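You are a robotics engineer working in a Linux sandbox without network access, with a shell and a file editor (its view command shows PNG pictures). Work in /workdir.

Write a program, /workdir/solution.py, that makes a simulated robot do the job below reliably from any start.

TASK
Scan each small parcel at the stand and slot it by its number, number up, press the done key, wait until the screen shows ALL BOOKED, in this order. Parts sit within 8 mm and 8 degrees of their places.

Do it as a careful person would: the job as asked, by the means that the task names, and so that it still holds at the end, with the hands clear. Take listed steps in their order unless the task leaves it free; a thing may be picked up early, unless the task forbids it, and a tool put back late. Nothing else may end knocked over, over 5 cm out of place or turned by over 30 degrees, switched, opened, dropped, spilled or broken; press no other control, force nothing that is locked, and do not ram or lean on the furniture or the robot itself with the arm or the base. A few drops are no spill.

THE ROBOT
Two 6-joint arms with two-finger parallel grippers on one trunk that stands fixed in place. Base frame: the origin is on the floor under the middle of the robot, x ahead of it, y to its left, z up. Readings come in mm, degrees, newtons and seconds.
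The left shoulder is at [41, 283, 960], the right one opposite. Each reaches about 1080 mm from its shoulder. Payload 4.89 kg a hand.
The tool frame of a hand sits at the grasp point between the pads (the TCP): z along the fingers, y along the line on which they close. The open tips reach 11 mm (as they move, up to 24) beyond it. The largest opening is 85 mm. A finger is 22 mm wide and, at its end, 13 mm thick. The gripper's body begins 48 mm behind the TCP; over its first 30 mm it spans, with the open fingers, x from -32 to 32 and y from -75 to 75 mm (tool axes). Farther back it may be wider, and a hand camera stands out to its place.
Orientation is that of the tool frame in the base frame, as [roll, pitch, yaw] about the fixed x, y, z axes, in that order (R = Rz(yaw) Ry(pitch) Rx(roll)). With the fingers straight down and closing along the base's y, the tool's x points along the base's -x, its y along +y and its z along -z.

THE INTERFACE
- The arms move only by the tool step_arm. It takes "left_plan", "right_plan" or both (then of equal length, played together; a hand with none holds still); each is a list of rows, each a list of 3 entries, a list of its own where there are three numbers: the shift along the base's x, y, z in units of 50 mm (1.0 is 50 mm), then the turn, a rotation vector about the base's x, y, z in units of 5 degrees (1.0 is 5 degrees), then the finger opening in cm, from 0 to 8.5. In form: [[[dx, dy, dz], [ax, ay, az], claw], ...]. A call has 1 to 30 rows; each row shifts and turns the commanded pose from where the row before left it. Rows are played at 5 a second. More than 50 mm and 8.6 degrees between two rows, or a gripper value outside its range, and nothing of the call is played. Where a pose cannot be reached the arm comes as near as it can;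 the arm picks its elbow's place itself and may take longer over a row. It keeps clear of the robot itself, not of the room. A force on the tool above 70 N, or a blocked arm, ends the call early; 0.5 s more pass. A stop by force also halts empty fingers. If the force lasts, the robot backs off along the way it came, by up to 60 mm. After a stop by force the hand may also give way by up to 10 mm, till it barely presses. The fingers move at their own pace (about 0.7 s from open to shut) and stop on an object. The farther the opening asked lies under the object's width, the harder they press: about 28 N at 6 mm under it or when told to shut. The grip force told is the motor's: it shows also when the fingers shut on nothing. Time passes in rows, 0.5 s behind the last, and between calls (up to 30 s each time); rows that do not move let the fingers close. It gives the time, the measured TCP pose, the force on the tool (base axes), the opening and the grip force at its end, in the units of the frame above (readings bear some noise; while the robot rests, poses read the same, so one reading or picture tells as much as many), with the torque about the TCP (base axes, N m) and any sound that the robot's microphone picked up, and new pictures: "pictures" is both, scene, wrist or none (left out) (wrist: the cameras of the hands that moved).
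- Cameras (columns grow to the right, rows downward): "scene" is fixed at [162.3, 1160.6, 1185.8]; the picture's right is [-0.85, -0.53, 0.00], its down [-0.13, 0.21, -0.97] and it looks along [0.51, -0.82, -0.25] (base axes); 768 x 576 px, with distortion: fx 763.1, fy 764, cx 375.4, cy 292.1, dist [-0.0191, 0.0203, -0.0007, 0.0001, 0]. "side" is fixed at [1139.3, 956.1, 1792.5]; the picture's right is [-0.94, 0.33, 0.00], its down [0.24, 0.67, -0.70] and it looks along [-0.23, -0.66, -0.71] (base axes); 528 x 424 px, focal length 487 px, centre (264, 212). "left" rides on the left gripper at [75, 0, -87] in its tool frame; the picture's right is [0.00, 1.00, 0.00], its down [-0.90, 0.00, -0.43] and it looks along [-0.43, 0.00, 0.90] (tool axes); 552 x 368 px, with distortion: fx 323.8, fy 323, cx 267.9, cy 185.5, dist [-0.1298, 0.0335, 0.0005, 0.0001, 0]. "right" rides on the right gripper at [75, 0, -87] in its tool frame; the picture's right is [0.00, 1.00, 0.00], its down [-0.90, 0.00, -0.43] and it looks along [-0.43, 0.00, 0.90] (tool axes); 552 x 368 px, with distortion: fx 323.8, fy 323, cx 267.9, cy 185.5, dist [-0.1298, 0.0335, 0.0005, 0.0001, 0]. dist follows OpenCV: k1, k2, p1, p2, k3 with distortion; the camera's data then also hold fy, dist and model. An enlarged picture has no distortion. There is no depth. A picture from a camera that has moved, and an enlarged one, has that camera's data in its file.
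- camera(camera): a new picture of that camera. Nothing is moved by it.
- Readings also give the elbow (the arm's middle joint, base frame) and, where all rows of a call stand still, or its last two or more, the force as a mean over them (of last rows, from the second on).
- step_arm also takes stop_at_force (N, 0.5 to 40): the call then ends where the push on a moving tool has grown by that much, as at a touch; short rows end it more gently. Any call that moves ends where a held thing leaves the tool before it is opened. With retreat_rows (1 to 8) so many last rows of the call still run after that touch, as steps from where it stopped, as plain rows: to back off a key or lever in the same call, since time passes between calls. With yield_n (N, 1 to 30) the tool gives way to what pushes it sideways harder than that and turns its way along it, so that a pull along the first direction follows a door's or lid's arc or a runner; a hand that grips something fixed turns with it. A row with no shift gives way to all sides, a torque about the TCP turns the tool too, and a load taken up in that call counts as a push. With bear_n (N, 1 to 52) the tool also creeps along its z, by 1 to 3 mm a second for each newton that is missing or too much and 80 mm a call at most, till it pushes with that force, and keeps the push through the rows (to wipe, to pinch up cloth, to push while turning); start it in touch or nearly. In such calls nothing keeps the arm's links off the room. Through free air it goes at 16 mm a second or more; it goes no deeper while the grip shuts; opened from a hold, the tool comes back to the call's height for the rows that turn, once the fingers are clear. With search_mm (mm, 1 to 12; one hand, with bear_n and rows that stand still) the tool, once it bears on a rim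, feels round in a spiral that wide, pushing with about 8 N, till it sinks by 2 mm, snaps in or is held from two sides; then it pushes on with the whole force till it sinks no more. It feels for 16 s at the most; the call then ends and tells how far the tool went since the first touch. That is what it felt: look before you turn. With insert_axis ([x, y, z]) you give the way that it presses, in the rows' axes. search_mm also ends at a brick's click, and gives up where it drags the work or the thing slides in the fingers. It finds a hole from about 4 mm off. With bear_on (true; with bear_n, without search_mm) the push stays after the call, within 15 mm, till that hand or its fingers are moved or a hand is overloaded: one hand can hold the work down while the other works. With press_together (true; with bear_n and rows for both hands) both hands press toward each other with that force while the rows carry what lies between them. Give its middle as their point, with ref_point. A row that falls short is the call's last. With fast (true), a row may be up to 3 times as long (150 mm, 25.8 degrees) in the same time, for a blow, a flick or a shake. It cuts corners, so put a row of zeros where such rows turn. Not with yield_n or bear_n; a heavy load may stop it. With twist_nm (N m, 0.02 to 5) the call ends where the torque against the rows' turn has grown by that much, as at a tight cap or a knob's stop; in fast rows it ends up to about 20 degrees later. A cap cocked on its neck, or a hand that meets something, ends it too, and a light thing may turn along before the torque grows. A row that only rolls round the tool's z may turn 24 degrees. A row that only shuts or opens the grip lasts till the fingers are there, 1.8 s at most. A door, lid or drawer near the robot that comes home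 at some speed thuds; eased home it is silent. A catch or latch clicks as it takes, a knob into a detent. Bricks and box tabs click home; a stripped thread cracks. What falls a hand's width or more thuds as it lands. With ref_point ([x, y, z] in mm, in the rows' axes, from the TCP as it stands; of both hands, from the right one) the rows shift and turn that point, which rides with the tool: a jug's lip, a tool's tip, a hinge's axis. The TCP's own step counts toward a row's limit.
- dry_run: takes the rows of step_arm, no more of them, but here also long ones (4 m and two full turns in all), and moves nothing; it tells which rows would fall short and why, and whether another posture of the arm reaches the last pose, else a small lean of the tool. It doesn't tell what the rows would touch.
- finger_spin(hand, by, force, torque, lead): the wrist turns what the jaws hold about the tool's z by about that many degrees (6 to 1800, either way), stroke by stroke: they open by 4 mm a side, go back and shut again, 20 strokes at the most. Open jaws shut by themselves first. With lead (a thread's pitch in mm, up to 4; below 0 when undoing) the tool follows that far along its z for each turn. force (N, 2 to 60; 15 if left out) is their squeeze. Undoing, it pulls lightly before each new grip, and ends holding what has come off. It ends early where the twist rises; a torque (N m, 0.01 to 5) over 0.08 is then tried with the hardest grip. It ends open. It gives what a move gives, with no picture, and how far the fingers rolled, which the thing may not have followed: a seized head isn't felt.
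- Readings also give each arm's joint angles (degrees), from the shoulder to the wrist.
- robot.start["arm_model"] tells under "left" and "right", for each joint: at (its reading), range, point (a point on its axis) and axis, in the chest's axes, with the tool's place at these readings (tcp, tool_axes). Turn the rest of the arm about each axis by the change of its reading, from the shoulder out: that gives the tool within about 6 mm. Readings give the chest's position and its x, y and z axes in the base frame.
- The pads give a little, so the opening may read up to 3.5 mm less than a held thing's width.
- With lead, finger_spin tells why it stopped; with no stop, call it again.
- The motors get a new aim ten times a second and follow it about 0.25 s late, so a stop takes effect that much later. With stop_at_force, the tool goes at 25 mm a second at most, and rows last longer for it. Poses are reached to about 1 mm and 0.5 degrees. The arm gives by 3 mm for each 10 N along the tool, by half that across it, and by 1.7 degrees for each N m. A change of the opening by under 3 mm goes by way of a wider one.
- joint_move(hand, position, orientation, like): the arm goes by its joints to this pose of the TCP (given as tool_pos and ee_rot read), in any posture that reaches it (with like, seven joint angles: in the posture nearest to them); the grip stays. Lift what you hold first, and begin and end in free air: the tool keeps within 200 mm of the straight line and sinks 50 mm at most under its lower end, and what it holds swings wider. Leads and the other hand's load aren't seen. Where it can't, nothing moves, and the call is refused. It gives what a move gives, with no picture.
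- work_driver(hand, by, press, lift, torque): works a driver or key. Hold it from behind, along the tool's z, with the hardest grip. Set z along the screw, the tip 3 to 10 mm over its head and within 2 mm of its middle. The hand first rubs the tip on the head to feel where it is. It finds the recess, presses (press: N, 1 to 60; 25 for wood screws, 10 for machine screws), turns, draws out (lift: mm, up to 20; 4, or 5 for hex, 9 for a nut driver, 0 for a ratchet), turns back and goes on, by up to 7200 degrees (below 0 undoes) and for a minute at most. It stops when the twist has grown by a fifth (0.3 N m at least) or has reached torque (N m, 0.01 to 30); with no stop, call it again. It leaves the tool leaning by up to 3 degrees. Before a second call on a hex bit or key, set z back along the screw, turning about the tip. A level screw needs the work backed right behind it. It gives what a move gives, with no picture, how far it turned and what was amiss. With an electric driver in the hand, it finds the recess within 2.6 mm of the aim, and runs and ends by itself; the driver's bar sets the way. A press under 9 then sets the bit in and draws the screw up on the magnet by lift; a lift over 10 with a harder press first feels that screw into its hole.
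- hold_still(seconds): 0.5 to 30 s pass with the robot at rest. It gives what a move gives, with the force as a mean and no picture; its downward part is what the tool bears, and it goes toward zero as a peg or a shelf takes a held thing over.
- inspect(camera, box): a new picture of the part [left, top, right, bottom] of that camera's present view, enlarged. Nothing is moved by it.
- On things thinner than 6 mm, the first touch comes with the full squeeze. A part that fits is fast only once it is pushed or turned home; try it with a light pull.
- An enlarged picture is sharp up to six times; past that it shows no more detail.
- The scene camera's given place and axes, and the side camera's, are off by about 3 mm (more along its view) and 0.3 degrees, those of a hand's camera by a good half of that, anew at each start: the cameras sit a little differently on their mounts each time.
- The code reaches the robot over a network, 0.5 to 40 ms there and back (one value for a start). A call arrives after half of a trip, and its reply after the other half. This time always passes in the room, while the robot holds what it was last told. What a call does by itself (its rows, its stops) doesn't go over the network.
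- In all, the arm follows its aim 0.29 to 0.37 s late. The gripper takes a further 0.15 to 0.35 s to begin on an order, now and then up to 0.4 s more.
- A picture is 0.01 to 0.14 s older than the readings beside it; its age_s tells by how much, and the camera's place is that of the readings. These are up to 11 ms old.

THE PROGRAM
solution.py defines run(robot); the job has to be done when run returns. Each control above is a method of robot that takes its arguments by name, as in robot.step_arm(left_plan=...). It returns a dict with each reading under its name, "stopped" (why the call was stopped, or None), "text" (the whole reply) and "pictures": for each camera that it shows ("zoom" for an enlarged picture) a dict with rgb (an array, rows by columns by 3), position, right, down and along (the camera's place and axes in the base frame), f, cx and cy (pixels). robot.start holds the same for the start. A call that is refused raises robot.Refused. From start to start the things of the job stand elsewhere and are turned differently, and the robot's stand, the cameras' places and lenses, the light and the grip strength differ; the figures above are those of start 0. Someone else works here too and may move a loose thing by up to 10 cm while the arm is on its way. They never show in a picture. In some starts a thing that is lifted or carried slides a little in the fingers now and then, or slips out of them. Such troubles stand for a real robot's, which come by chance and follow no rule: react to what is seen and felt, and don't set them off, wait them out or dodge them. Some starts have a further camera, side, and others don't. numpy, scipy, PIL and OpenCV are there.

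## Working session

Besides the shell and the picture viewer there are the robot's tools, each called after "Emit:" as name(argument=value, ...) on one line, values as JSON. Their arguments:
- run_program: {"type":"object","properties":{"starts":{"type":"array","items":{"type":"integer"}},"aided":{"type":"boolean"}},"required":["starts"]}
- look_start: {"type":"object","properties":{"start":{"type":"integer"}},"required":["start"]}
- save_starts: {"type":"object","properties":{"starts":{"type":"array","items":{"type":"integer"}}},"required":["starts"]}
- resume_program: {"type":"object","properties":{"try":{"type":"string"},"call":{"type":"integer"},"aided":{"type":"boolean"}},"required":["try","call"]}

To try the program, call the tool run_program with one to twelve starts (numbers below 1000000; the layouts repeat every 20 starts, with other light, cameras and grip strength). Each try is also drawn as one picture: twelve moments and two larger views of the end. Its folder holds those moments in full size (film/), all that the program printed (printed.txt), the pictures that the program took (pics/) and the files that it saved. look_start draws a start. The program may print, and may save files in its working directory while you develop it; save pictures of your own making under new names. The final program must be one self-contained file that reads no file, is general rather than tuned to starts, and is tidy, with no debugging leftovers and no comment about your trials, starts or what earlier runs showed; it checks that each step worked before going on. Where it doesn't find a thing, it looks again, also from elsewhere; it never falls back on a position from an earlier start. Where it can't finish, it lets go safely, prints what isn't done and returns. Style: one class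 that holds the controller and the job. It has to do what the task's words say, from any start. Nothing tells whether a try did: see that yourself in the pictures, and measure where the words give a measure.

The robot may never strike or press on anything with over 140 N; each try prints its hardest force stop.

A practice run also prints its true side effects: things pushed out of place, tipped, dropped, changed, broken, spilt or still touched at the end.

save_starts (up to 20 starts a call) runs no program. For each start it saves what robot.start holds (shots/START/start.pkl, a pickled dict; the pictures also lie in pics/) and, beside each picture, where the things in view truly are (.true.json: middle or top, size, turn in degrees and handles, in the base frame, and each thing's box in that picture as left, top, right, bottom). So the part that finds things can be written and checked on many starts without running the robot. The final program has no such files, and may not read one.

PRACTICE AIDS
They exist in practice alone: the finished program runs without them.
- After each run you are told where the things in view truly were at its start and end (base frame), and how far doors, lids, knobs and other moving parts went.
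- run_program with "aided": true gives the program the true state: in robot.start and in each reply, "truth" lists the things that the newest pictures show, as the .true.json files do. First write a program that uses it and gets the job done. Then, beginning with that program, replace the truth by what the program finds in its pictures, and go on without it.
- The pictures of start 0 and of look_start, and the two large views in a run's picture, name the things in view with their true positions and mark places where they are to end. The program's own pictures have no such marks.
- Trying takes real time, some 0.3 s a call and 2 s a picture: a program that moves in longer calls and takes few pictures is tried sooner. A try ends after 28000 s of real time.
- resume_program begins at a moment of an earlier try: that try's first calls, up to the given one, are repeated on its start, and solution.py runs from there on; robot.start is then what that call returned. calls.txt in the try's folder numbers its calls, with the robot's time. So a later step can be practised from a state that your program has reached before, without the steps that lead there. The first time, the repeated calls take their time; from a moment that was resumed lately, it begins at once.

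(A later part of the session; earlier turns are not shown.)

```bash
cd /workdir; cat dev/p5_job.py
```

```text
# ---------------------------------------------------------------- the job

class ParcelBooker:
    """Controller and job. A step that fails raises RuntimeError; the job then looks again and plans anew."""

    def __init__(self, robot):
        self.robot = robot
        self.readings = dict(robot.start)
        chest = np.array(robot.start["chest position"])
        self.arms = {hand: arm_geometry(robot.start["arm_model"][hand], chest) for hand in HANDS}
        self.mounts = {hand: np.eye(4) for hand in HANDS}
        self.claws = {hand: WIDE_OPEN for hand in HANDS}
        self.loads = {hand: None for hand in HANDS}
        self.tray = self.table = self.scanner = self.screen = self.key = None
        self.parcels = {number: SimpleNamespace(number=number, pose=None, certainty=None, height=PARCEL_HEIGHT,
                                                scanned=False, failed=[]) for number in NUMBERS}
        self.footprints = []

    # ------------------------------------------------------------ moving

    def pose(self, hand):
        axes = Rotation.from_euler("xyz", self.readings[f"{hand}_ee_rot"], degrees=True).as_matrix()
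        return frame(self.readings[f"{hand}_tool_pos"], axes @ TOOL_TO_HAND)

    def opening(self, hand):
        return self.readings[f"{hand}_gripper_width"]

    def reaches(self, hand, pose, spare=6, roll=160):
        _, spare_there, roll_there = arm_posture(self.arms[hand], pose)
        return spare_there > spare and abs(roll_there) < roll

    def between(self, hand, begin, end, pace=45.0):
        """Poses from one to another, a row apart, turning the way round that the wrist allows."""
        angles = []
        for pose in (begin, end):
            yaw, pitch, roll = Rotation.from_matrix(pose[:3, :3]).as_euler("ZYX", degrees=True)
            azimuth, _, wrist = arm_posture(self.arms[hand], pose)
            angles.append(np.array([azimuth + wrist + wrap(yaw - azimuth - wrist), -pitch, roll]))
        shift, swing = end[:3, 3] - begin[:3, 3], angles[1] - angles[0]
        count = int(max(np.linalg.norm(shift) / pace, np.abs(swing).sum() / 8)) + 1
        return [hand_pose(begin[:3, 3] + part * shift, *(angles[0] + part * swing))
                for part in np.arange(1, count + 1) / count]

    def play(self, hand, poses, **options):
        """Plays poses as rows. Tells whether a touch, asked for in the options, ended them."""
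        rows = [[((end - begin)[:3, 3] / 50).tolist(),
                 (Rotation.from_matrix(end[:3, :3] @ begin[:3, :3].T).as_rotvec(degrees=True) / 5).tolist(),
                 self.claws[hand] / 10] for begin, end in zip([self.pose(hand)] + poses, poses)]
        for first in range(0, len(rows), 30):
            reply = self.robot.step_arm(**{f"{hand}_plan": rows[first:first + 30]}, **options)
            self.readings.update(reply)
            self.check_load(hand)
            if reply["stopped"] and "stop_at_force" in options and "as much as was asked" in reply["stopped"]:
                return True
            if reply["stopped"]:
                raise RuntimeError(f"the {hand} arm was stopped: {reply['stopped']}")
        return False

    def move(self, hand, *waypoints, pace=45.0):
        """Goes along straight lines through the waypoints and comes to rest at the last."""
        poses = [self.pose(hand)]
        for waypoint in waypoints:
            poses += self.between(hand, poses[-1], waypoint, pace)
        self.play(hand, poses[1:] + poses[-1:])
        if np.linalg.norm((self.pose(hand) - waypoints[-1])[:3, 3]) > 15:
            raise RuntimeError(f"the {hand} hand fell short of its goal")

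    def settle(self, hand, goal):
        """Goes to a pose nearby and takes out what error is left."""
        for _ in range(4):
            self.move(hand, goal, pace=25.0)
            if distance(self.pose(hand), goal) < 0.5 and abs(self.pose(hand)[2, 3] - goal[2, 3]) < 1.5:
                break

    def feel(self, hand, goal, force):
        """Goes slowly to a pose. Tells whether it touched something on the way."""
        return self.play(hand, self.between(hand, self.pose(hand), goal, 5.0), stop_at_force=force)

    def set_claw(self, hand, opening):
        self.claws[hand] = opening
        self.play(hand, [self.pose(hand)] * 2)

    def obstacles(self, but=None):
        """Boxes round all that is known to stand on the table."""
        boxes = [parcel.pose @ parcel_box(parcel.height) for parcel in self.parcels.values()
                 if parcel.pose is not None and parcel is not but]
        if self.scanner is not None:
            boxes.append(self.scanner @ box((-4, -38, -200), (135, 38, 30)))
        if self.screen is not None:
            boxes.append(self.screen @ box((-20, -115, -170), (80, 115, 110)))
        return np.array(boxes)

    def hand_boxes(self, hand):
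        """The gripper and its load, in the hand's frame."""
        load = self.loads[hand]
        if load is None:
            return gripper_boxes(self.claws[hand])
        return np.concatenate([gripper_boxes(PARCEL_WIDTH), [load.hold @ parcel_box(load.parcel.height)]])

    def travel(self, hand, goal):
        """Goes to a pose above the parcels by a way that keeps clear of what stands on the table."""
        here, boxes, obstacles = self.pose(hand), self.hand_boxes(hand), self.obstacles()
        enough = min(20, gap(here @ boxes, obstacles), gap(goal @ boxes, obstacles)) - 2
        routes = [[goal]]
        for shift in (-70 * X, 60 * Z - 50 * X, -150 * X, 140 * Z - 100 * X):
            routes += [[shifted(here, shift), goal], [shifted(goal, shift), goal],
                       [shifted(here, shift), shifted(goal, shift), goal]]
        for route in routes:
            poses = [pose for begin, end in zip([here] + route, route) for pose in self.between(hand, begin, end, 25)]
            if all(self.reaches(hand, pose, 0, 173) and gap(pose @ boxes, obstacles) > enough for pose in poses):
                return self.move(hand, *route, pace=45.0 if self.loads[hand] is None else 35.0)
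        raise RuntimeError(f"the {hand} hand has no clear way to its goal")

    def station(self, hand):
        """Where an idle hand waits: the right one watches the screen, the left one stays by its own side."""
        if hand == "right" and self.screen is not None:
            eye = apply(self.screen, (-440, -280, 170))
            return aimed(eye, apply(self.screen, (0, 0, 35)))
        return hand_pose(self.arms[hand].base * (1, 1.1, 1) + (480, 0, 100))

    def stand_by(self, hand):
        if np.abs(self.pose(hand) - self.station(hand)).max() > 8:
            self.travel(hand, self.station(hand))

    def take_turn(self, hand):
        """Gets the other hand out of this one's way."""
        self.stand_by("right" if hand == "left" else "left")

    # ------------------------------------------------------------ looking

    def look(self, hand):
        view = make_view(self.robot.camera(camera=hand)["pictures"][hand], self.mounts[hand])
        hide(view, self.pose(hand) @ gripper_boxes(round(self.opening(hand)))[:6])
        return view

    def views(self, hand, poses):
        """Pictures from those of the poses that the hand can reach."""
        for pose in poses:
            if self.reaches(hand, pose):
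                self.take_turn(hand)
                self.travel(hand, pose)
                yield self.look(hand)

    def views_round(self, hand, point):
        """Pictures of a point from all sides and at different slopes."""
        turns = ((0, -15, 200), (-70, 0, 210), (-35, 18, 260), (35, 18, 260), (70, 0, 210), (0, 0, 300))
        return self.views(hand, [aimed(point - turn(Z, yaw) @ turn(Y, -CAMERA_SLOPE - pitch) @ (-Z * (far + 90)), point)
                                 for yaw, pitch, far in turns])

    def find_tray(self):
        """Finds the tray, and with its tags the error of the left camera's mount."""
        search = [hand_pose((x, y, 1080)) for x in (620, 760, 480) for y in (330, 130, 530)]
        for view in self.views("left", search):
            found = (tray_in(view, z) for z in (770, 700, 840))
            tray = next((tray for tray in found if tray is not None), None)
            if tray is None:
                continue
            middle = apply(tray, tag_place(3) + ROW_PITCH / 2 * X)
            mount, places = fit_mount([fit for view in self.views_round("left", middle) for fit in tags_in(view, tray)])
            if len(places) > 5 and tray_through(places)[1] < 2:
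                self.mounts["left"], self.tray = mount, tray_through(places)[0]
                self.table = self.tray[2, 3] - TRAY_HEIGHT
                return
        raise RuntimeError("the tray was not found")

    def find_bar(self, hand, pixels_in, name):
        """Finds the scanner's window or the screen's green line, looking ahead from several places."""
        side = np.sign(self.arms[hand].base[1])
        eyes = [np.array([500, side * y, self.table + 320]) for y in (230, 30, 430)]
        search = [aimed(eye, eye + turn(Z, -side * yaw) @ (500, 0, -190)) for yaw in (10, 40, -20) for eye in eyes]
        sightings = []
        for view in self.views(hand, search):
            pixels = pixels_in(view)
            if pixels is not None:
                for earlier in sightings[::-1]:
                    pose = locate_bar([earlier, (view, pixels)])
                    if pose is not None and 60 < pose[2, 3] - self.table < 300:
                        return pose
                sightings.append((view, pixels))
        raise RuntimeError(f"the {name} was not found")

    def find_key(self):
        """Finds the done key: first where it was last seen, then all over the table."""
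        z = self.table + KEY_HEIGHT
        search = [hand_pose((x, y, z + 290)) for x in (640, 780) for y in (60, -120, 300)]
        if self.key is not None:
            search.insert(0, hand_pose(self.key + (-20, 0, 170)))
        for view in self.views("left", search):
            self.note_parcels(view)
            key = green_key(view, z)
            if key is not None:
                self.key = key
                return
        raise RuntimeError("the done key was not found")

    def labels_in(self, view):
        """The labels in a view: those that are where they were believed to be, then any others."""
        def good(fit):
            return fit.score > 0.88 and fit.share > 0.8 and 55 < fit.pose[2, 3] - self.table < 115 and underlined(fit)

        known = [fit_print(view, "label", parcel.number, parcel.pose) for parcel in self.parcels.values()
                 if parcel.pose is not None and visible(view, parcel.pose, (5, 3), 12.0).all()]
        fits = [fit for fit in known if good(fit) and fit.score > 0.93]
        z = self.table + PARCEL_HEIGHT - 8
        half = min(330, 1.1 * (view.pose[2, 3] - z))
        for guess in print_candidates(view, "label", frame(on_level(view, view.k[:2, 2], z)[0]), half, 16):
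            if all(distance(guess, fit.pose) > 25 for fit in fits):
                fits += filter(good, [read_print(view, "label", guess)])
        return list({fit.number: fit for fit in sorted(fits, key=lambda fit: fit.score)}.values())

    def note_parcels(self, view):
        """Brings the parcels' poses up to date with a view. Gives the numbers seen."""
        held = [load.parcel.number for load in self.loads.values() if load]
        fits = [fit for fit in self.labels_in(view) if fit.number not in held]
        for fit in fits:
            parcel, place = self.parcels[fit.number], fit.pose[:3, 3]
            sight = place - view.pose[:3, 3]
            far = np.linalg.norm(sight)
            along = np.outer(sight, sight) / far ** 2
            certainty = fit.share ** 8 * (along / (0.4 + (far / 250) ** 2) ** 2 + (np.eye(3) - along) / (far / 500) ** 2)
            if parcel.pose is not None:
                change = place - parcel.pose[:3, 3]
                doubt = np.linalg.inv(certainty) + np.linalg.inv(parcel.certainty)
                if change @ np.linalg.solve(doubt, change) < 9:
                    certainty = certainty + parcel.certainty / 2
                    place = place - np.linalg.solve(certainty, parcel.certainty / 2 @ change)
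            parcel.pose, parcel.certainty = frame(place, fit.pose[:3, :3]), certainty
            parcel.height = place[2] - self.table - (TRAY_HEIGHT - SLOT_DEPTH) * self.over_tray(parcel.pose)
            self.footprints.append(place[:2])
        return [fit.number for fit in fits]

    def calibrate_right(self):
        """Finds the error of the right camera's mount from the parcels' labels."""
        search = [hand_pose((x, y, self.table + 340)) for x in (640, 780) for y in (-300, -100, -500)]
        for view in self.views("right", search):
            places = [fit.pose[:3, 3] for fit in self.labels_in(view)]
            if len(places) > 2:
                middle = np.mean(sorted(places, key=lambda place: place[0])[:5], 0)
                mount, _ = fit_mount([fit for view in self.views_round("right", middle) for fit in self.labels_in(view)])
                if mount is not None:
                    self.mounts["right"] = mount
                    return
        raise RuntimeError("too few parcels were found")

    def missing(self):
        return [parcel for parcel in self.parcels.values() if parcel.pose is None]

    def find_parcels(self):
        """Looks over the table till every parcel has been seen."""
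        z = self.table + 320
        for hand, ys, yaw in (("right", (-330, -110), 0), ("left", (20, 330), 0),
                              ("right", (-520, -200), 30), ("left", (150, -80), -30)):
            for view in self.views(hand, [hand_pose((x, y, z), yaw, pitch) for y in ys
                                          for x, pitch in ((620, -5), (800, 5))]):
                self.note_parcels(view)
                if not self.missing():
                    return

    def read_screen(self):
        """What the screen says. Looks for the screen anew if it can't be read where it was."""
        lens = self.robot.start["pictures"]["right"]
        bounds = [round(lens[middle] + side * part * lens["f"]) for side in (-1, 1)
                  for middle, part in (("cx", 0.33), ("cy", 0.26))]
        for attempt in range(4):
            if attempt > 1:
                self.screen = self.find_bar("right", count_line, "screen")
            self.stand_by("right")
            zoom = self.robot.inspect(camera="right", box=bounds)["pictures"]["zoom"]
            text = screen_text(make_view(zoom, self.mounts["right"]), self.screen)
            if text:
                return text
        raise RuntimeError("the screen can't be read")

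    def screen_comes_to(self, words, seconds):
        """Tells whether the screen's message comes to end in these words within so many seconds."""
        for _ in range(seconds):
            self.readings.update(self.robot.hold_still(seconds=1))
            self.check_load("left")
< truncated 51 characters >s):] == words:
                return True
        return False

    # ------------------------------------------------------------ the tray

    def slot(self, number):
        """The pose of the middle of a slot's floor."""
        return self.tray @ frame(tag_place(number) + (ROW_PITCH / 2, 0, -SLOT_DEPTH))

    def tray_box(self):
        return self.tray @ box((-13, -4.7 * SLOT_PITCH, -TRAY_HEIGHT), (2 * ROW_PITCH, 0.7 * SLOT_PITCH, 0))

    def over_tray(self, pose):
        return bool(np.all(np.abs(apply(np.linalg.inv(self.tray_box()), pose[:3, 3])[:2]) < 1))

    def is_slotted(self, parcel):
        if parcel.pose is None:
            return False
        relative = np.linalg.inv(self.slot(parcel.number)) @ parcel.pose
        return np.hypot(*relative[:2, 3]) < 7.5 and abs(wrap(heading(relative[:, 0]), 180)) < 7

    def standing(self, parcel, hold, floor):
        """The hand's pose that stands a held parcel on a floor, with the hand's x along the floor's."""
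        return floor @ level_pose(parcel.height * Z, 0 if hold[0, 0] > 0 else 180) @ np.linalg.inv(hold)

    # ------------------------------------------------------------ planning

    def lift_for(self, parcel):
        """How far to lift a parcel for it to pass over the others."""
        return self.table + PARCEL_HEIGHT + 22 - (parcel.pose[2, 3] - parcel.height)

    def plan_grasp(self, hand, parcel, for_slot):
        """The best grasp across a parcel's top, or None. One that is not for the slot may lean, to reach farther."""
        obstacles = np.array([part for part in self.obstacles(but=parcel) if distance(part, parcel.pose) < 280])
        pitches, rolls, offsets = ((0, 10, -10), (0,), (0, -12, 12)) if for_slot else \
            ((0, 10, -10, 20, -20, 28, -28, 36, -36), (0, 5, -5, 10, -10), (0, -12, 12, -24, 24, -34, 34))
        styles = sorted((abs(pitch) / 8 + abs(roll) / 2.5 + (offset / 15) ** 2
                         + 4 * parcel.failed.count((hand, yaw, offset)), yaw, pitch, roll, offset)
                        for yaw, pitch, roll, offset in itertools.product((0, 180), pitches, rolls, offsets))
        best = None
        for effort, yaw, pitch, roll, offset in styles:
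            if best and effort >= best.cost:
                break
            at_top = hand_pose((offset, 0, 0), yaw, pitch, roll)
            top = parcel.pose @ at_top
            if not (self.reaches(hand, top) and self.reaches(hand, shifted(top, (self.lift_for(parcel) - 8) * Z))):
                continue
            effort += max(0, abs(arm_posture(self.arms[hand], top)[2]) - 100) / 40
            for depth in (14, 10, 6, 2, -2):
                hold = np.linalg.inv(shifted(at_top, -depth * Z))
                pose = shifted(top, -depth * Z)
                room, opening = max((min((opening - PARCEL_WIDTH) / 2 - 0.25 * abs(roll) + 0.5,
                                         gap(pose @ gripper_boxes(opening), obstacles) + 1), opening)
                                    for opening in (49, 51, 53, 56, 60, 66))
                if for_slot:
                    room = min(room, self.room_at_slot(parcel, hold) + 2)
                cost = effort + (14 - depth) / 6 + 0.6 * max(0, 5 - room) ** 2
                if room > 1 and (best is None or cost < best.cost):
                    best = SimpleNamespace(hand=hand, parcel=parcel, for_slot=for_slot, pose=pose, opening=opening,
                                           cost=cost, room=room, style=(hand, yaw, offset))
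                if room >= 5:
                    break
        return best

    def room_at_slot(self, parcel, hold):
        """The gripper's gap to the neighbours as it lets go of a parcel in its slot."""
        pose = self.standing(parcel, hold, self.slot(parcel.number))
        if not self.reaches("left", shifted(pose, PARCEL_HEIGHT * Z), 2):
            return -np.inf
        return gap(pose @ gripper_boxes(PARCEL_WIDTH + 6), self.obstacles(but=parcel))

    def next_grasp(self, todo):
        """The easiest next step: a parcel that the left hand can take to its slot, else one to bring nearer."""
        def easiest(grasps):
            return min(filter(None, grasps), default=None,
                       key=lambda grasp: grasp.cost + 3 * len(grasp.parcel.failed) + grasp.pose[0, 3] / 300)

        direct = easiest(self.plan_grasp("left", parcel, True) for parcel in todo)
        if direct and direct.cost < 5:
            return direct
        relay = easiest(self.plan_grasp(hand, parcel, False) for parcel in todo for hand in HANDS[::-1])
        return direct if direct and (relay is None or direct.cost < relay.cost + 4) else relay

    def free_spot(self, hand):
        """A floor for the held parcel, with room round it, from which the left hand can take it upright."""
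        load = self.loads[hand]
        known = np.vstack(self.footprints + [self.key[:2], apply(self.tray_box(), 0.7 * CORNERS)[:, :2]])
        tabletop = cv2.convexHull(np.float32(known))
        others = [*self.obstacles(), self.tray_box(), frame(self.key) @ box((-45, -45, -KEY_HEIGHT), (45, 45, 0))]
        spots = []
        for x, y in itertools.product(*(np.arange(low, high, 25) for low, high in zip(known.min(0), known.max(0)))):
            if cv2.pointPolygonTest(tabletop, (x, y), True) < 10:
                continue
            for yaw in (0, 25, -25, 60):
                floor = level_pose((x, y, self.table), yaw)
                pose = self.standing(load.parcel, load.hold, floor)
                if self.reaches(hand, shifted(pose, 110 * Z), 12, 140) \
                        and self.reaches("left", shifted(floor, 200 * Z), 25):
                    room = min(gap([floor @ box((-65, -45, 0), (65, 45, 90))], others),
                               gap(pose @ gripper_boxes(60), others))
                    spots.append((min(room, 45) - distance(floor, self.pose(hand)) / 40 - abs(yaw) / 10, room, floor))
        _, room, floor = max(spots, key=lambda spot: spot[0], default=(0, 0, None))
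        if room < 3:
            raise RuntimeError("there is no free spot on the table")
        return floor

    # ------------------------------------------------------------ handling a parcel

    def check_load(self, hand):
        load = self.loads[hand]
        if load and self.opening(hand) < 0.7 * PARCEL_WIDTH:
            self.loads[hand] = None
            raise RuntimeError(f"parcel {load.parcel.number} slipped out of the {hand} hand")

    def label_in_hand(self, hand, number, hold):
        """How the parcel sits between the fingers, as the hand's camera sees it near the given hold; or None."""
        view, pose = self.look(hand), self.pose(hand)
        fit = fit_print(view, "label", number, pose @ hold, tilting=True)
        if fit.score < 0.88:
            guesses = [rate_print(view, "label", number, pose @ frame((x, 0, z), turn(Y, pitch)) @ hold)
                       for x in range(-24, 25, 3) for z in range(-24, 9, 4) for pitch in range(-24, 25, 12)]
            for guess in sorted(guesses, key=lambda guess: -guess.score)[:6]:
                again = fit_print(view, "label", number, guess.pose, tilting=True)
                fit = max(fit, again, key=lambda fit: fit.score)
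        return np.linalg.inv(pose) @ fit.pose if fit.score > 0.85 else None

    def update_hold(self, hand):
        """Looks how the held parcel sits now. Tells whether it could be seen."""
        load = self.loads[hand]
        hold = self.label_in_hand(hand, load.parcel.number, load.hold)
        if hold is not None:
            load.hold = hold
        return hold is not None

    def hover(self, grasp):
        """The pose over a grasp at which the fingers just clear any parcel."""
        return shifted(grasp.pose, (self.table + PARCEL_HEIGHT + FINGER_REACH + 8 - grasp.pose[2, 3]) * Z)

    def approach(self, grasp):
        """Brings the hand over a parcel, following it if it was moved. Gives the grasp as planned from there."""
        hand, parcel = grasp.hand, grasp.parcel
        self.take_turn(hand)
        for _ in range(4):
            self.claws[hand] = max(grasp.opening, 60)
            self.travel(hand, self.hover(grasp))
            if parcel.number not in self.note_parcels(self.look(hand)):
                self.move(hand, shifted(self.pose(hand), 110 * Z))
                if parcel.number not in self.note_parcels(self.look(hand)):
                    parcel.pose = None
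                    raise RuntimeError(f"parcel {parcel.number} is not where it was")
            grasp = self.plan_grasp(hand, parcel, grasp.for_slot)
            if grasp is None:
                raise RuntimeError(f"parcel {parcel.number} can't be taken that way any more")
            change = np.abs(self.hover(grasp) - self.pose(hand))
            if change[:3, 3].max() < 14 and change[:3, :3].max() < 0.2:
                return grasp
        raise RuntimeError(f"parcel {parcel.number} keeps moving")

    def pick(self, grasp):
        """Takes a parcel and lifts it."""
        hand, parcel = grasp.hand, grasp.parcel
        grasp = self.approach(grasp)
        parcel.failed.append(grasp.style)
        self.claws[hand] = grasp.opening
        self.settle(hand, self.hover(grasp))
        for goal in (shifted(grasp.pose, 18 * Z), grasp.pose):
            if self.feel(hand, goal, 4):
                self.move(hand, shifted(self.pose(hand), 15 * Z), self.hover(grasp))
                raise RuntimeError(f"a finger met something on its way down to parcel {parcel.number}")
        self.set_claw(hand, SHUT)
        hold = np.linalg.inv(self.pose(hand)) @ parcel.pose
        if not PARCEL_WIDTH - 9 < self.opening(hand) < PARCEL_WIDTH + 3:
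            self.set_claw(hand, grasp.opening)
            self.move(hand, self.hover(grasp))
            raise RuntimeError(f"the fingers did not close on the sides of parcel {parcel.number}")
        above = shifted(self.pose(hand), self.lift_for(parcel) * Z)
        self.loads[hand] = SimpleNamespace(parcel=parcel, hold=hold)
        parcel.pose = None
        self.move(hand, shifted(self.pose(hand), 15 * Z), above, pace=25.0)
        self.update_hold(hand)
        parcel.failed.clear()

    def set_down(self, hand, floor, rim):
        """Stands the held parcel on a floor that lies so far below a rim, lets go and looks at it."""
        load = self.loads[hand]
        parcel = load.parcel

        def over(height, nudge=0.0):
            return shifted(self.standing(parcel, load.hold, floor), height * Z + nudge * floor[:3, 0])

        clear = self.table + PARCEL_HEIGHT + 18 - floor[2, 3]
        self.travel(hand, over(clear))
        self.update_hold(hand)
        self.move(hand, over(clear), over(rim + 14), pace=25.0)
        for nudge in (0, 0, 2, -2, 4, -4):
            self.update_hold(hand)
            self.settle(hand, over(rim + 5, nudge))
            if not (rim and self.feel(hand, over(rim - 7, nudge), 3)):
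                break
            self.move(hand, over(rim + 10))
        else:
            raise RuntimeError(f"parcel {parcel.number} does not go into its slot")
        self.feel(hand, over(-5), 4)
        rest = self.pose(hand) @ load.hold
        if rest[2, 3] - parcel.height - floor[2, 3] > 6:
            raise RuntimeError(f"parcel {parcel.number} met something above its floor")
        self.loads[hand] = None
        self.set_claw(hand, self.opening(hand) + 9)
        self.move(hand, shifted(self.pose(hand), 45 * Z), over(clear), pace=25.0)
        if parcel.number not in self.note_parcels(self.look(hand)):
            raise RuntimeError(f"parcel {parcel.number} is not seen where it was put")

    def scan(self):
        """Passes the held parcel's waybill along the scanner's window till the screen names its slot."""
        load = self.loads["left"]
        parcel = load.parcel
        for side, (far, drop) in itertools.product((90, -90), ((150, 15), (210, 30), (170, -5))):
            sweep = [self.scanner @ level_pose((-far, aside, parcel.height / 2 - drop), side) @ np.linalg.inv(load.hold)
                     for aside in (-32, 32)]
            if all(self.reaches("left", pose) for pose in sweep):
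                self.travel("left", sweep[0])
                self.move("left", sweep[1], pace=12.0)
                if self.screen_comes_to(["SLOT", parcel.number], 2):
                    parcel.scanned = True
                    return
        raise RuntimeError(f"the scanner does not read parcel {parcel.number}")

    def handle(self, grasp):
        parcel = grasp.parcel
        self.pick(grasp)
        if grasp.for_slot:
            if not parcel.scanned:
                self.scan()
            self.set_down("left", self.slot(parcel.number), SLOT_DEPTH)
            if not self.is_slotted(parcel):
                raise RuntimeError(f"parcel {parcel.number} does not sit right in its slot")
        else:
            self.set_down(grasp.hand, self.free_spot(grasp.hand), 0)

    def recover(self):
        """Puts down what is still held and looks for the parcels whose places are not known."""
        for hand in HANDS:
            self.move(hand, shifted(self.pose(hand), max(0, self.table + 205 - self.pose(hand)[2, 3]) * Z))
            if self.loads[hand]:
                self.set_down(hand, self.free_spot(hand), 0)
            self.set_claw(hand, WIDE_OPEN)
        if self.missing():
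            self.find_parcels()

    # ------------------------------------------------------------ the whole

    def survey(self):
        self.find_tray()
        self.scanner = self.find_bar("left", red_window, "scanner")
        self.find_key()
        self.calibrate_right()
        self.screen = self.find_bar("right", count_line, "screen")
        self.find_parcels()

    def unfinished(self):
        return [parcel for parcel in self.parcels.values() if not (parcel.scanned and self.is_slotted(parcel))]

    def slot_all(self):
        for _ in range(4 * len(NUMBERS)):
            todo = [parcel for parcel in self.unfinished() if parcel.pose is not None]
            grasp = self.next_grasp(todo)
            if grasp is None:
                return
            try:
                self.handle(grasp)
            except RuntimeError as trouble:
                print(f"{trouble}; looking again")
                self.recover()

    def press_key(self):
        self.find_key()
        self.set_claw("left", SHUT)
        near = hand_pose(self.key + (FINGER_REACH + 10) * Z)
        self.move("left", shifted(near, 100 * Z), near)
        self.settle("left", near)
        touched = self.feel("left", shifted(near, -22 * Z), 8)
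        self.move("left", shifted(near, 140 * Z))
        if not touched:
            raise RuntimeError("the done key was not felt")

    def run(self):
        self.survey()
        self.slot_all()
        if not self.unfinished():
            self.read_screen()
            self.press_key()
            print(self.screen_comes_to(["ALL", "BOOKED"], 20))


def run(robot):
    ParcelBooker(robot).run()
```

```bash
cd /workdir; cat dev/p1_geometry.py dev/p2_pictures.py
```

```text
# ---------------------------------------------------------------- geometry

def turn(axis, degrees):
    """Rotation matrix about a unit axis."""
    return cv2.Rodrigues(np.radians(degrees) * np.asarray(axis, float))[0]


def heading(v):
    """Direction of a vector in the table plane, in degrees."""
    return float(np.degrees(np.arctan2(v[1], v[0])))


def wrap(degrees, period=360.0):
    return (degrees + period / 2) % period - period / 2


def frame(position, axes=None):
    """A pose as a 4 x 4 matrix."""
    pose = np.eye(4)
    pose[:3, 3] = position
    if axes is not None:
        pose[:3, :3] = axes
    return pose


def apply(pose, points):
    return np.asarray(points, float) @ pose[:3, :3].T + pose[:3, 3]


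def tilt_of(pose):
    """Angle between a pose's z axis and the vertical, in degrees."""
    return float(np.degrees(np.arccos(np.clip(pose[2, 2], -1, 1))))


def shifted(pose, shift):
    return frame(pose[:3, 3] + shift, pose[:3, :3])


def level_pose(position, yaw):
    return frame(position, turn(Z, yaw))


def hand_pose(position, yaw=0.0, pitch=0.0, roll=0.0):
    """A hand's pose. Its z points to the wrist, its y is the closing line, and the camera is on its -x side."""
    return frame(position, turn(Z, yaw) @ turn(Y, -pitch) @ turn(X, roll))


def aimed(eye, target):
    """The hand's pose that puts its camera at eye, with the target in sight and clear of the fingers."""
    sight = np.subtract(target, eye)
    pitch = np.degrees(np.arctan2(np.hypot(*sight[:2]), -sight[2])) - CAMERA_SLOPE + 3
    return hand_pose(eye, heading(sight), pitch) @ frame(-CAMERA_PLACE)


def box(low, high):
    """A box, as the matrix that maps the cube from -1 to 1 onto it."""
    return frame(np.add(high, low) / 2, np.diag(np.subtract(high, low) / 2))


def gap(these, those):
    """The narrowest gap between two sets of boxes, along the best separating axis; below 0 if they overlap."""
    if not len(these) or not len(those):
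        return np.inf
    these, those = np.broadcast_arrays(np.asarray(these)[:, None], np.asarray(those)[None])
    first, second = (boxes[..., :3, :3].swapaxes(-1, -2) for boxes in (these, those))
    edges = np.concatenate([first, second], -2)
    across = np.cross(first[..., :, None, :], second[..., None, :, :]).reshape(*first.shape[:2], 9, 3)
    axes = np.concatenate([edges, across + 1e-3 * Z], -2)
    axes = axes / np.linalg.norm(axes, axis=-1, keepdims=True)
    apart = np.abs(axes @ (these - those)[..., :3, 3:])[..., 0]
    return float((apart - np.abs(axes @ edges.swapaxes(-1, -2)).sum(-1)).max(-1).min())


@functools.lru_cache(None)
def gripper_boxes(opening):
    """The gripper in the hand's frame: three boxes for each finger, then links, body, camera and plug."""
    half = opening / 2
    joint = 74.4 - np.sqrt(57.15 ** 2 - (half - 4.9) ** 2)
    side = [box((-11, half, joint - 43), (11, half + 13, joint - 12)),
            box((-14, half, joint - 12), (14, half + 17, joint + 8)),
            box((-14, half + 10, joint - 4), (14, half + 32, joint + 14)),
            box((-20, 58, 30), (20, 77, 95))]
    return np.array([np.diag([1, sign, 1, 1]) @ part for part in side for sign in (1, -1)]
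                    + [box((-32, -45, 46), (32, 45, 100)), box((-40, -40, 100), (40, 40, 290)),
                       box((-100, -15, 80), (-35, 15, 125)), box((35, -15, 78), (55, 15, 120))])


def parcel_box(height):
    """The room that a parcel may take, in the frame of its label."""
    return box((-PARCEL_LENGTH / 2, -PARCEL_WIDTH / 2, -height), (PARCEL_LENGTH / 2, PARCEL_WIDTH / 2, 0))


def arm_geometry(model, chest):
    """The base and the link lengths of an arm."""
    points, axes = np.array(model["point"], float), np.array(model["axis"], float)
    tool = np.array(model["tool_axes"], float)[2]
    to_wrist = (model["tcp"] - points[5]) @ tool
    links = sum(np.linalg.norm(np.cross(points[end] - points[begin], axes[1])) for begin, end in ((1, 3), (3, 4)))
    return SimpleNamespace(base=points[0] + chest, links=links, to_wrist=to_wrist,
                           offset=(model["tcp"] - to_wrist * tool - points[0]) @ axes[1],
                           across_wrist=abs((points[6] - points[4]) @ axes[5]))


def arm_posture(arm, pose):
    """For a pose of the hand: the arm's direction, how much reach it has to spare, and the wrist's roll."""
    up = pose[:3, 2]
    wrist = pose[:3, 3] + arm.to_wrist * up - arm.base
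    azimuth = heading(wrist) - np.degrees(np.arcsin(np.clip(arm.offset / np.hypot(*wrist[:2]), -1, 1)))
    normal = turn(Z, azimuth)[:, 1]
    ahead = np.cross(normal, up)
    ahead /= np.linalg.norm(ahead)
    spare = arm.links - np.linalg.norm(np.cross(wrist - arm.across_wrist * ahead, normal))
    return azimuth, spare, heading((pose[:3, 0] @ ahead, -pose[:3, 1] @ ahead))


def distance(pose, other):
    """How far apart two poses are in the table plane."""
    return float(np.linalg.norm(pose[:2, 3] - other[:2, 3]))


# ---------------------------------------------------------------- pictures

def make_view(picture, mount=np.eye(4)):
    """A picture without its distortion, with the camera's pose corrected by the error of its mount."""
    u, _, v = np.linalg.svd(np.array([picture[name] for name in ("right", "down", "along")], float).T)
    k = np.array([[picture["f"], 0, picture["cx"] - 0.5],
                  [0, picture.get("fy", picture["f"]), picture["cy"] - 0.5],
                  [0, 0, 1]])
    rgb = np.asarray(picture["rgb"], np.float32)
    valid = np.ones(rgb.shape[:2], np.float32)
    if "dist" in picture:
        wide = k + [[0, 0, 40], [0, 0, 24], [0, 0, 0]]
        maps = cv2.initUndistortRectifyMap(k, np.array(picture["dist"], float), None, wide,
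                                           (rgb.shape[1] + 80, rgb.shape[0] + 48), cv2.CV_32FC1)
        rgb = cv2.remap(rgb, *maps, cv2.INTER_CUBIC, borderMode=cv2.BORDER_REPLICATE)
        valid, k = cv2.remap(valid, *maps, cv2.INTER_NEAREST), wide
    mounted = frame(picture["position"], u @ v)
    return SimpleNamespace(rgb=cv2.GaussianBlur(rgb, (0, 0), 0.6), valid=valid, k=k, mounted=mounted, pose=mounted @ mount)


def project(view, points):
    """Pixel places of points."""
    local = (np.asarray(points, float) - view.pose[:3, 3]) @ view.pose[:3, :3] @ view.k.T
    return local[..., :2] / np.maximum(local[..., 2:], 1.0)


def rays(view, pixels):
    """Unit directions of sight through pixels."""
    pixels = np.asarray(pixels, float).reshape(-1, 2)
    along = np.c_[pixels, np.ones(len(pixels))] @ np.linalg.inv(view.k).T @ view.pose[:3, :3].T
    return along / np.linalg.norm(along, axis=1, keepdims=True)


def on_level(view, pixels, z):
    """Where the lines of sight through pixels meet the level z."""
    along, eye = rays(view, pixels), view.pose[:3, 3]
    return eye + along * ((z - eye[2]) / np.minimum(along[:, 2], -1e-3))[:, None]


def grid(shape, step):
    """Points of a rectangle in its own plane; rows run along x, columns along y."""
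    x, y = np.meshgrid(*(step * (np.arange(n) - (n - 1) / 2) for n in shape), indexing="ij")
    return np.stack([x, y, np.zeros_like(x)], -1)


def rectify(view, plane, shape, step, image=None):
    """The picture, or an image like it, as it lies on the grid(shape, step) of a plane."""
    corner = plane[:3, 3] - step * plane[:3, :2] @ (np.array(shape) - 1) / 2
    spans = np.column_stack([step * plane[:3, 1], step * plane[:3, 0], corner - view.pose[:3, 3]])
    return cv2.warpPerspective(view.rgb if image is None else image, view.k @ view.pose[:3, :3].T @ spans,
                               shape[::-1], flags=cv2.INTER_LINEAR | cv2.WARP_INVERSE_MAP)


def visible(view, plane, shape, step):
    """Which points of that grid lie in the picture."""
    ahead = (apply(plane, grid(shape, step)) - view.pose[:3, 3]) @ view.pose[:3, 2] > 10
    return (rectify(view, plane, shape, step, view.valid) > 0.99) & ahead


def yellowness(rgb):
    red, green, blue = np.moveaxis(rgb, -1, 0)
    return np.clip(np.minimum(1.5 * green - 0.5 * red, 2.5 * red - 1.4 * green) - blue, 0, None)


def hide(view, boxes):
    """Marks what lies behind these boxes as not seen."""
    for part in boxes:
        outline = cv2.convexHull(np.int32(project(view, apply(part, CORNERS)).clip(-5000, 5000)))
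        cv2.fillConvexPoly(view.valid, outline, 0)


def triangulate(sightings):
    """The point nearest to the lines of sight of (view, pixel) pairs, and its farthest miss; None if too alike."""
    lines = [(view.pose[:3, 3], rays(view, pixel)[0]) for view, pixel in sightings]
    across = [np.eye(3) - np.outer(along, along) for _, along in lines]
    if len(lines) < 2 or np.linalg.eigvalsh(sum(across))[0] < 0.01:
        return None, np.inf
    point = np.linalg.solve(sum(across), sum(part @ eye for part, (eye, _) in zip(across, lines)))
    return point, max(np.linalg.norm(part @ (point - eye)) for part, (eye, _) in zip(across, lines))


def largest_patch(view, mask, least):
    """The pixels of the largest patch of a mask, if it is large enough and wholly in sight."""
    count, patches, stats, _ = cv2.connectedComponentsWithStats(np.uint8(mask))
    if count < 2 or stats[1:, cv2.CC_STAT_AREA].max() < least:
        return None
    patch = patches == 1 + stats[1:, cv2.CC_STAT_AREA].argmax()
    if view.valid[cv2.dilate(np.uint8(patch), np.ones((7, 7))) > 0].min() < 1:
        return None
    return np.argwhere(patch)[:, ::-1].astype(float)


def red_window(view):
    red, green, blue = np.moveaxis(view.rgb, -1, 0)
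    return largest_patch(view, (red > 130) & (np.maximum(green, blue) < 0.3 * red), 30)


def count_line(view):
    """The screen's line of green letters on black."""
    red, green, blue = np.moveaxis(view.rgb, -1, 0)
    ground = cv2.morphologyEx(green, cv2.MORPH_OPEN, np.ones((11, 11)))
    letters = (green - ground > 45) & (ground < 0.55 * green) & (green - red > 25) & (green - blue > 12)
    return largest_patch(view, cv2.morphologyEx(np.uint8(letters), cv2.MORPH_CLOSE, np.ones((5, 21))), 200)


def locate_bar(sightings):
    """The pose of a level bar from its pixels in several views; x points away from the cameras."""
    point, miss = triangulate([(view, pixels.mean(0)) for view, pixels in sightings])
    if miss > 10:
        return None
    yaws = []
    for view, pixels in sightings:
        middle = pixels.mean(0)
        along = np.linalg.svd(pixels - middle, full_matrices=False)[2][0] * np.ptp(pixels, axis=0).max() / 2
        ends = on_level(view, [middle - along, middle + along], point[2])
        away = np.cross(ends[1] - ends[0], Z)
        yaws.append(away * np.sign(away @ (point - view.pose[:3, 3])))
    return level_pose(point, heading(sum(yaws)))


def green_key(view, z):
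    """The place of a round green key in a pale housing, whose top is at the level z; or None."""
    plane, shape = frame(on_level(view, view.k[:2, 2], z)[0]), (600, 700)
    red, green, blue = np.moveaxis(rectify(view, plane, shape, 1.0), -1, 0)
    mask = (green > 1.5 * red + 5) & (green > 1.2 * blue) & (green > 45) & visible(view, plane, shape, 1.0)
    for outline in cv2.findContours(np.uint8(mask), cv2.RETR_EXTERNAL, cv2.CHAIN_APPROX_NONE)[0]:
        (column, row), radius = cv2.minEnclosingCircle(outline)
        if 10 < radius < 20 and cv2.contourArea(outline) > 0.7 * np.pi * radius ** 2:
            ring = cv2.circle(np.zeros(shape, np.uint8), (round(column), round(row)), round(radius) + 5, 1, 2) > 0
            if np.median(red[ring] / (green[ring] + 1)) > 0.8 and np.median(red[ring]) > 50:
                return apply(plane, (row - (shape[0] - 1) / 2, column - (shape[1] - 1) / 2, 0))
    return None
```

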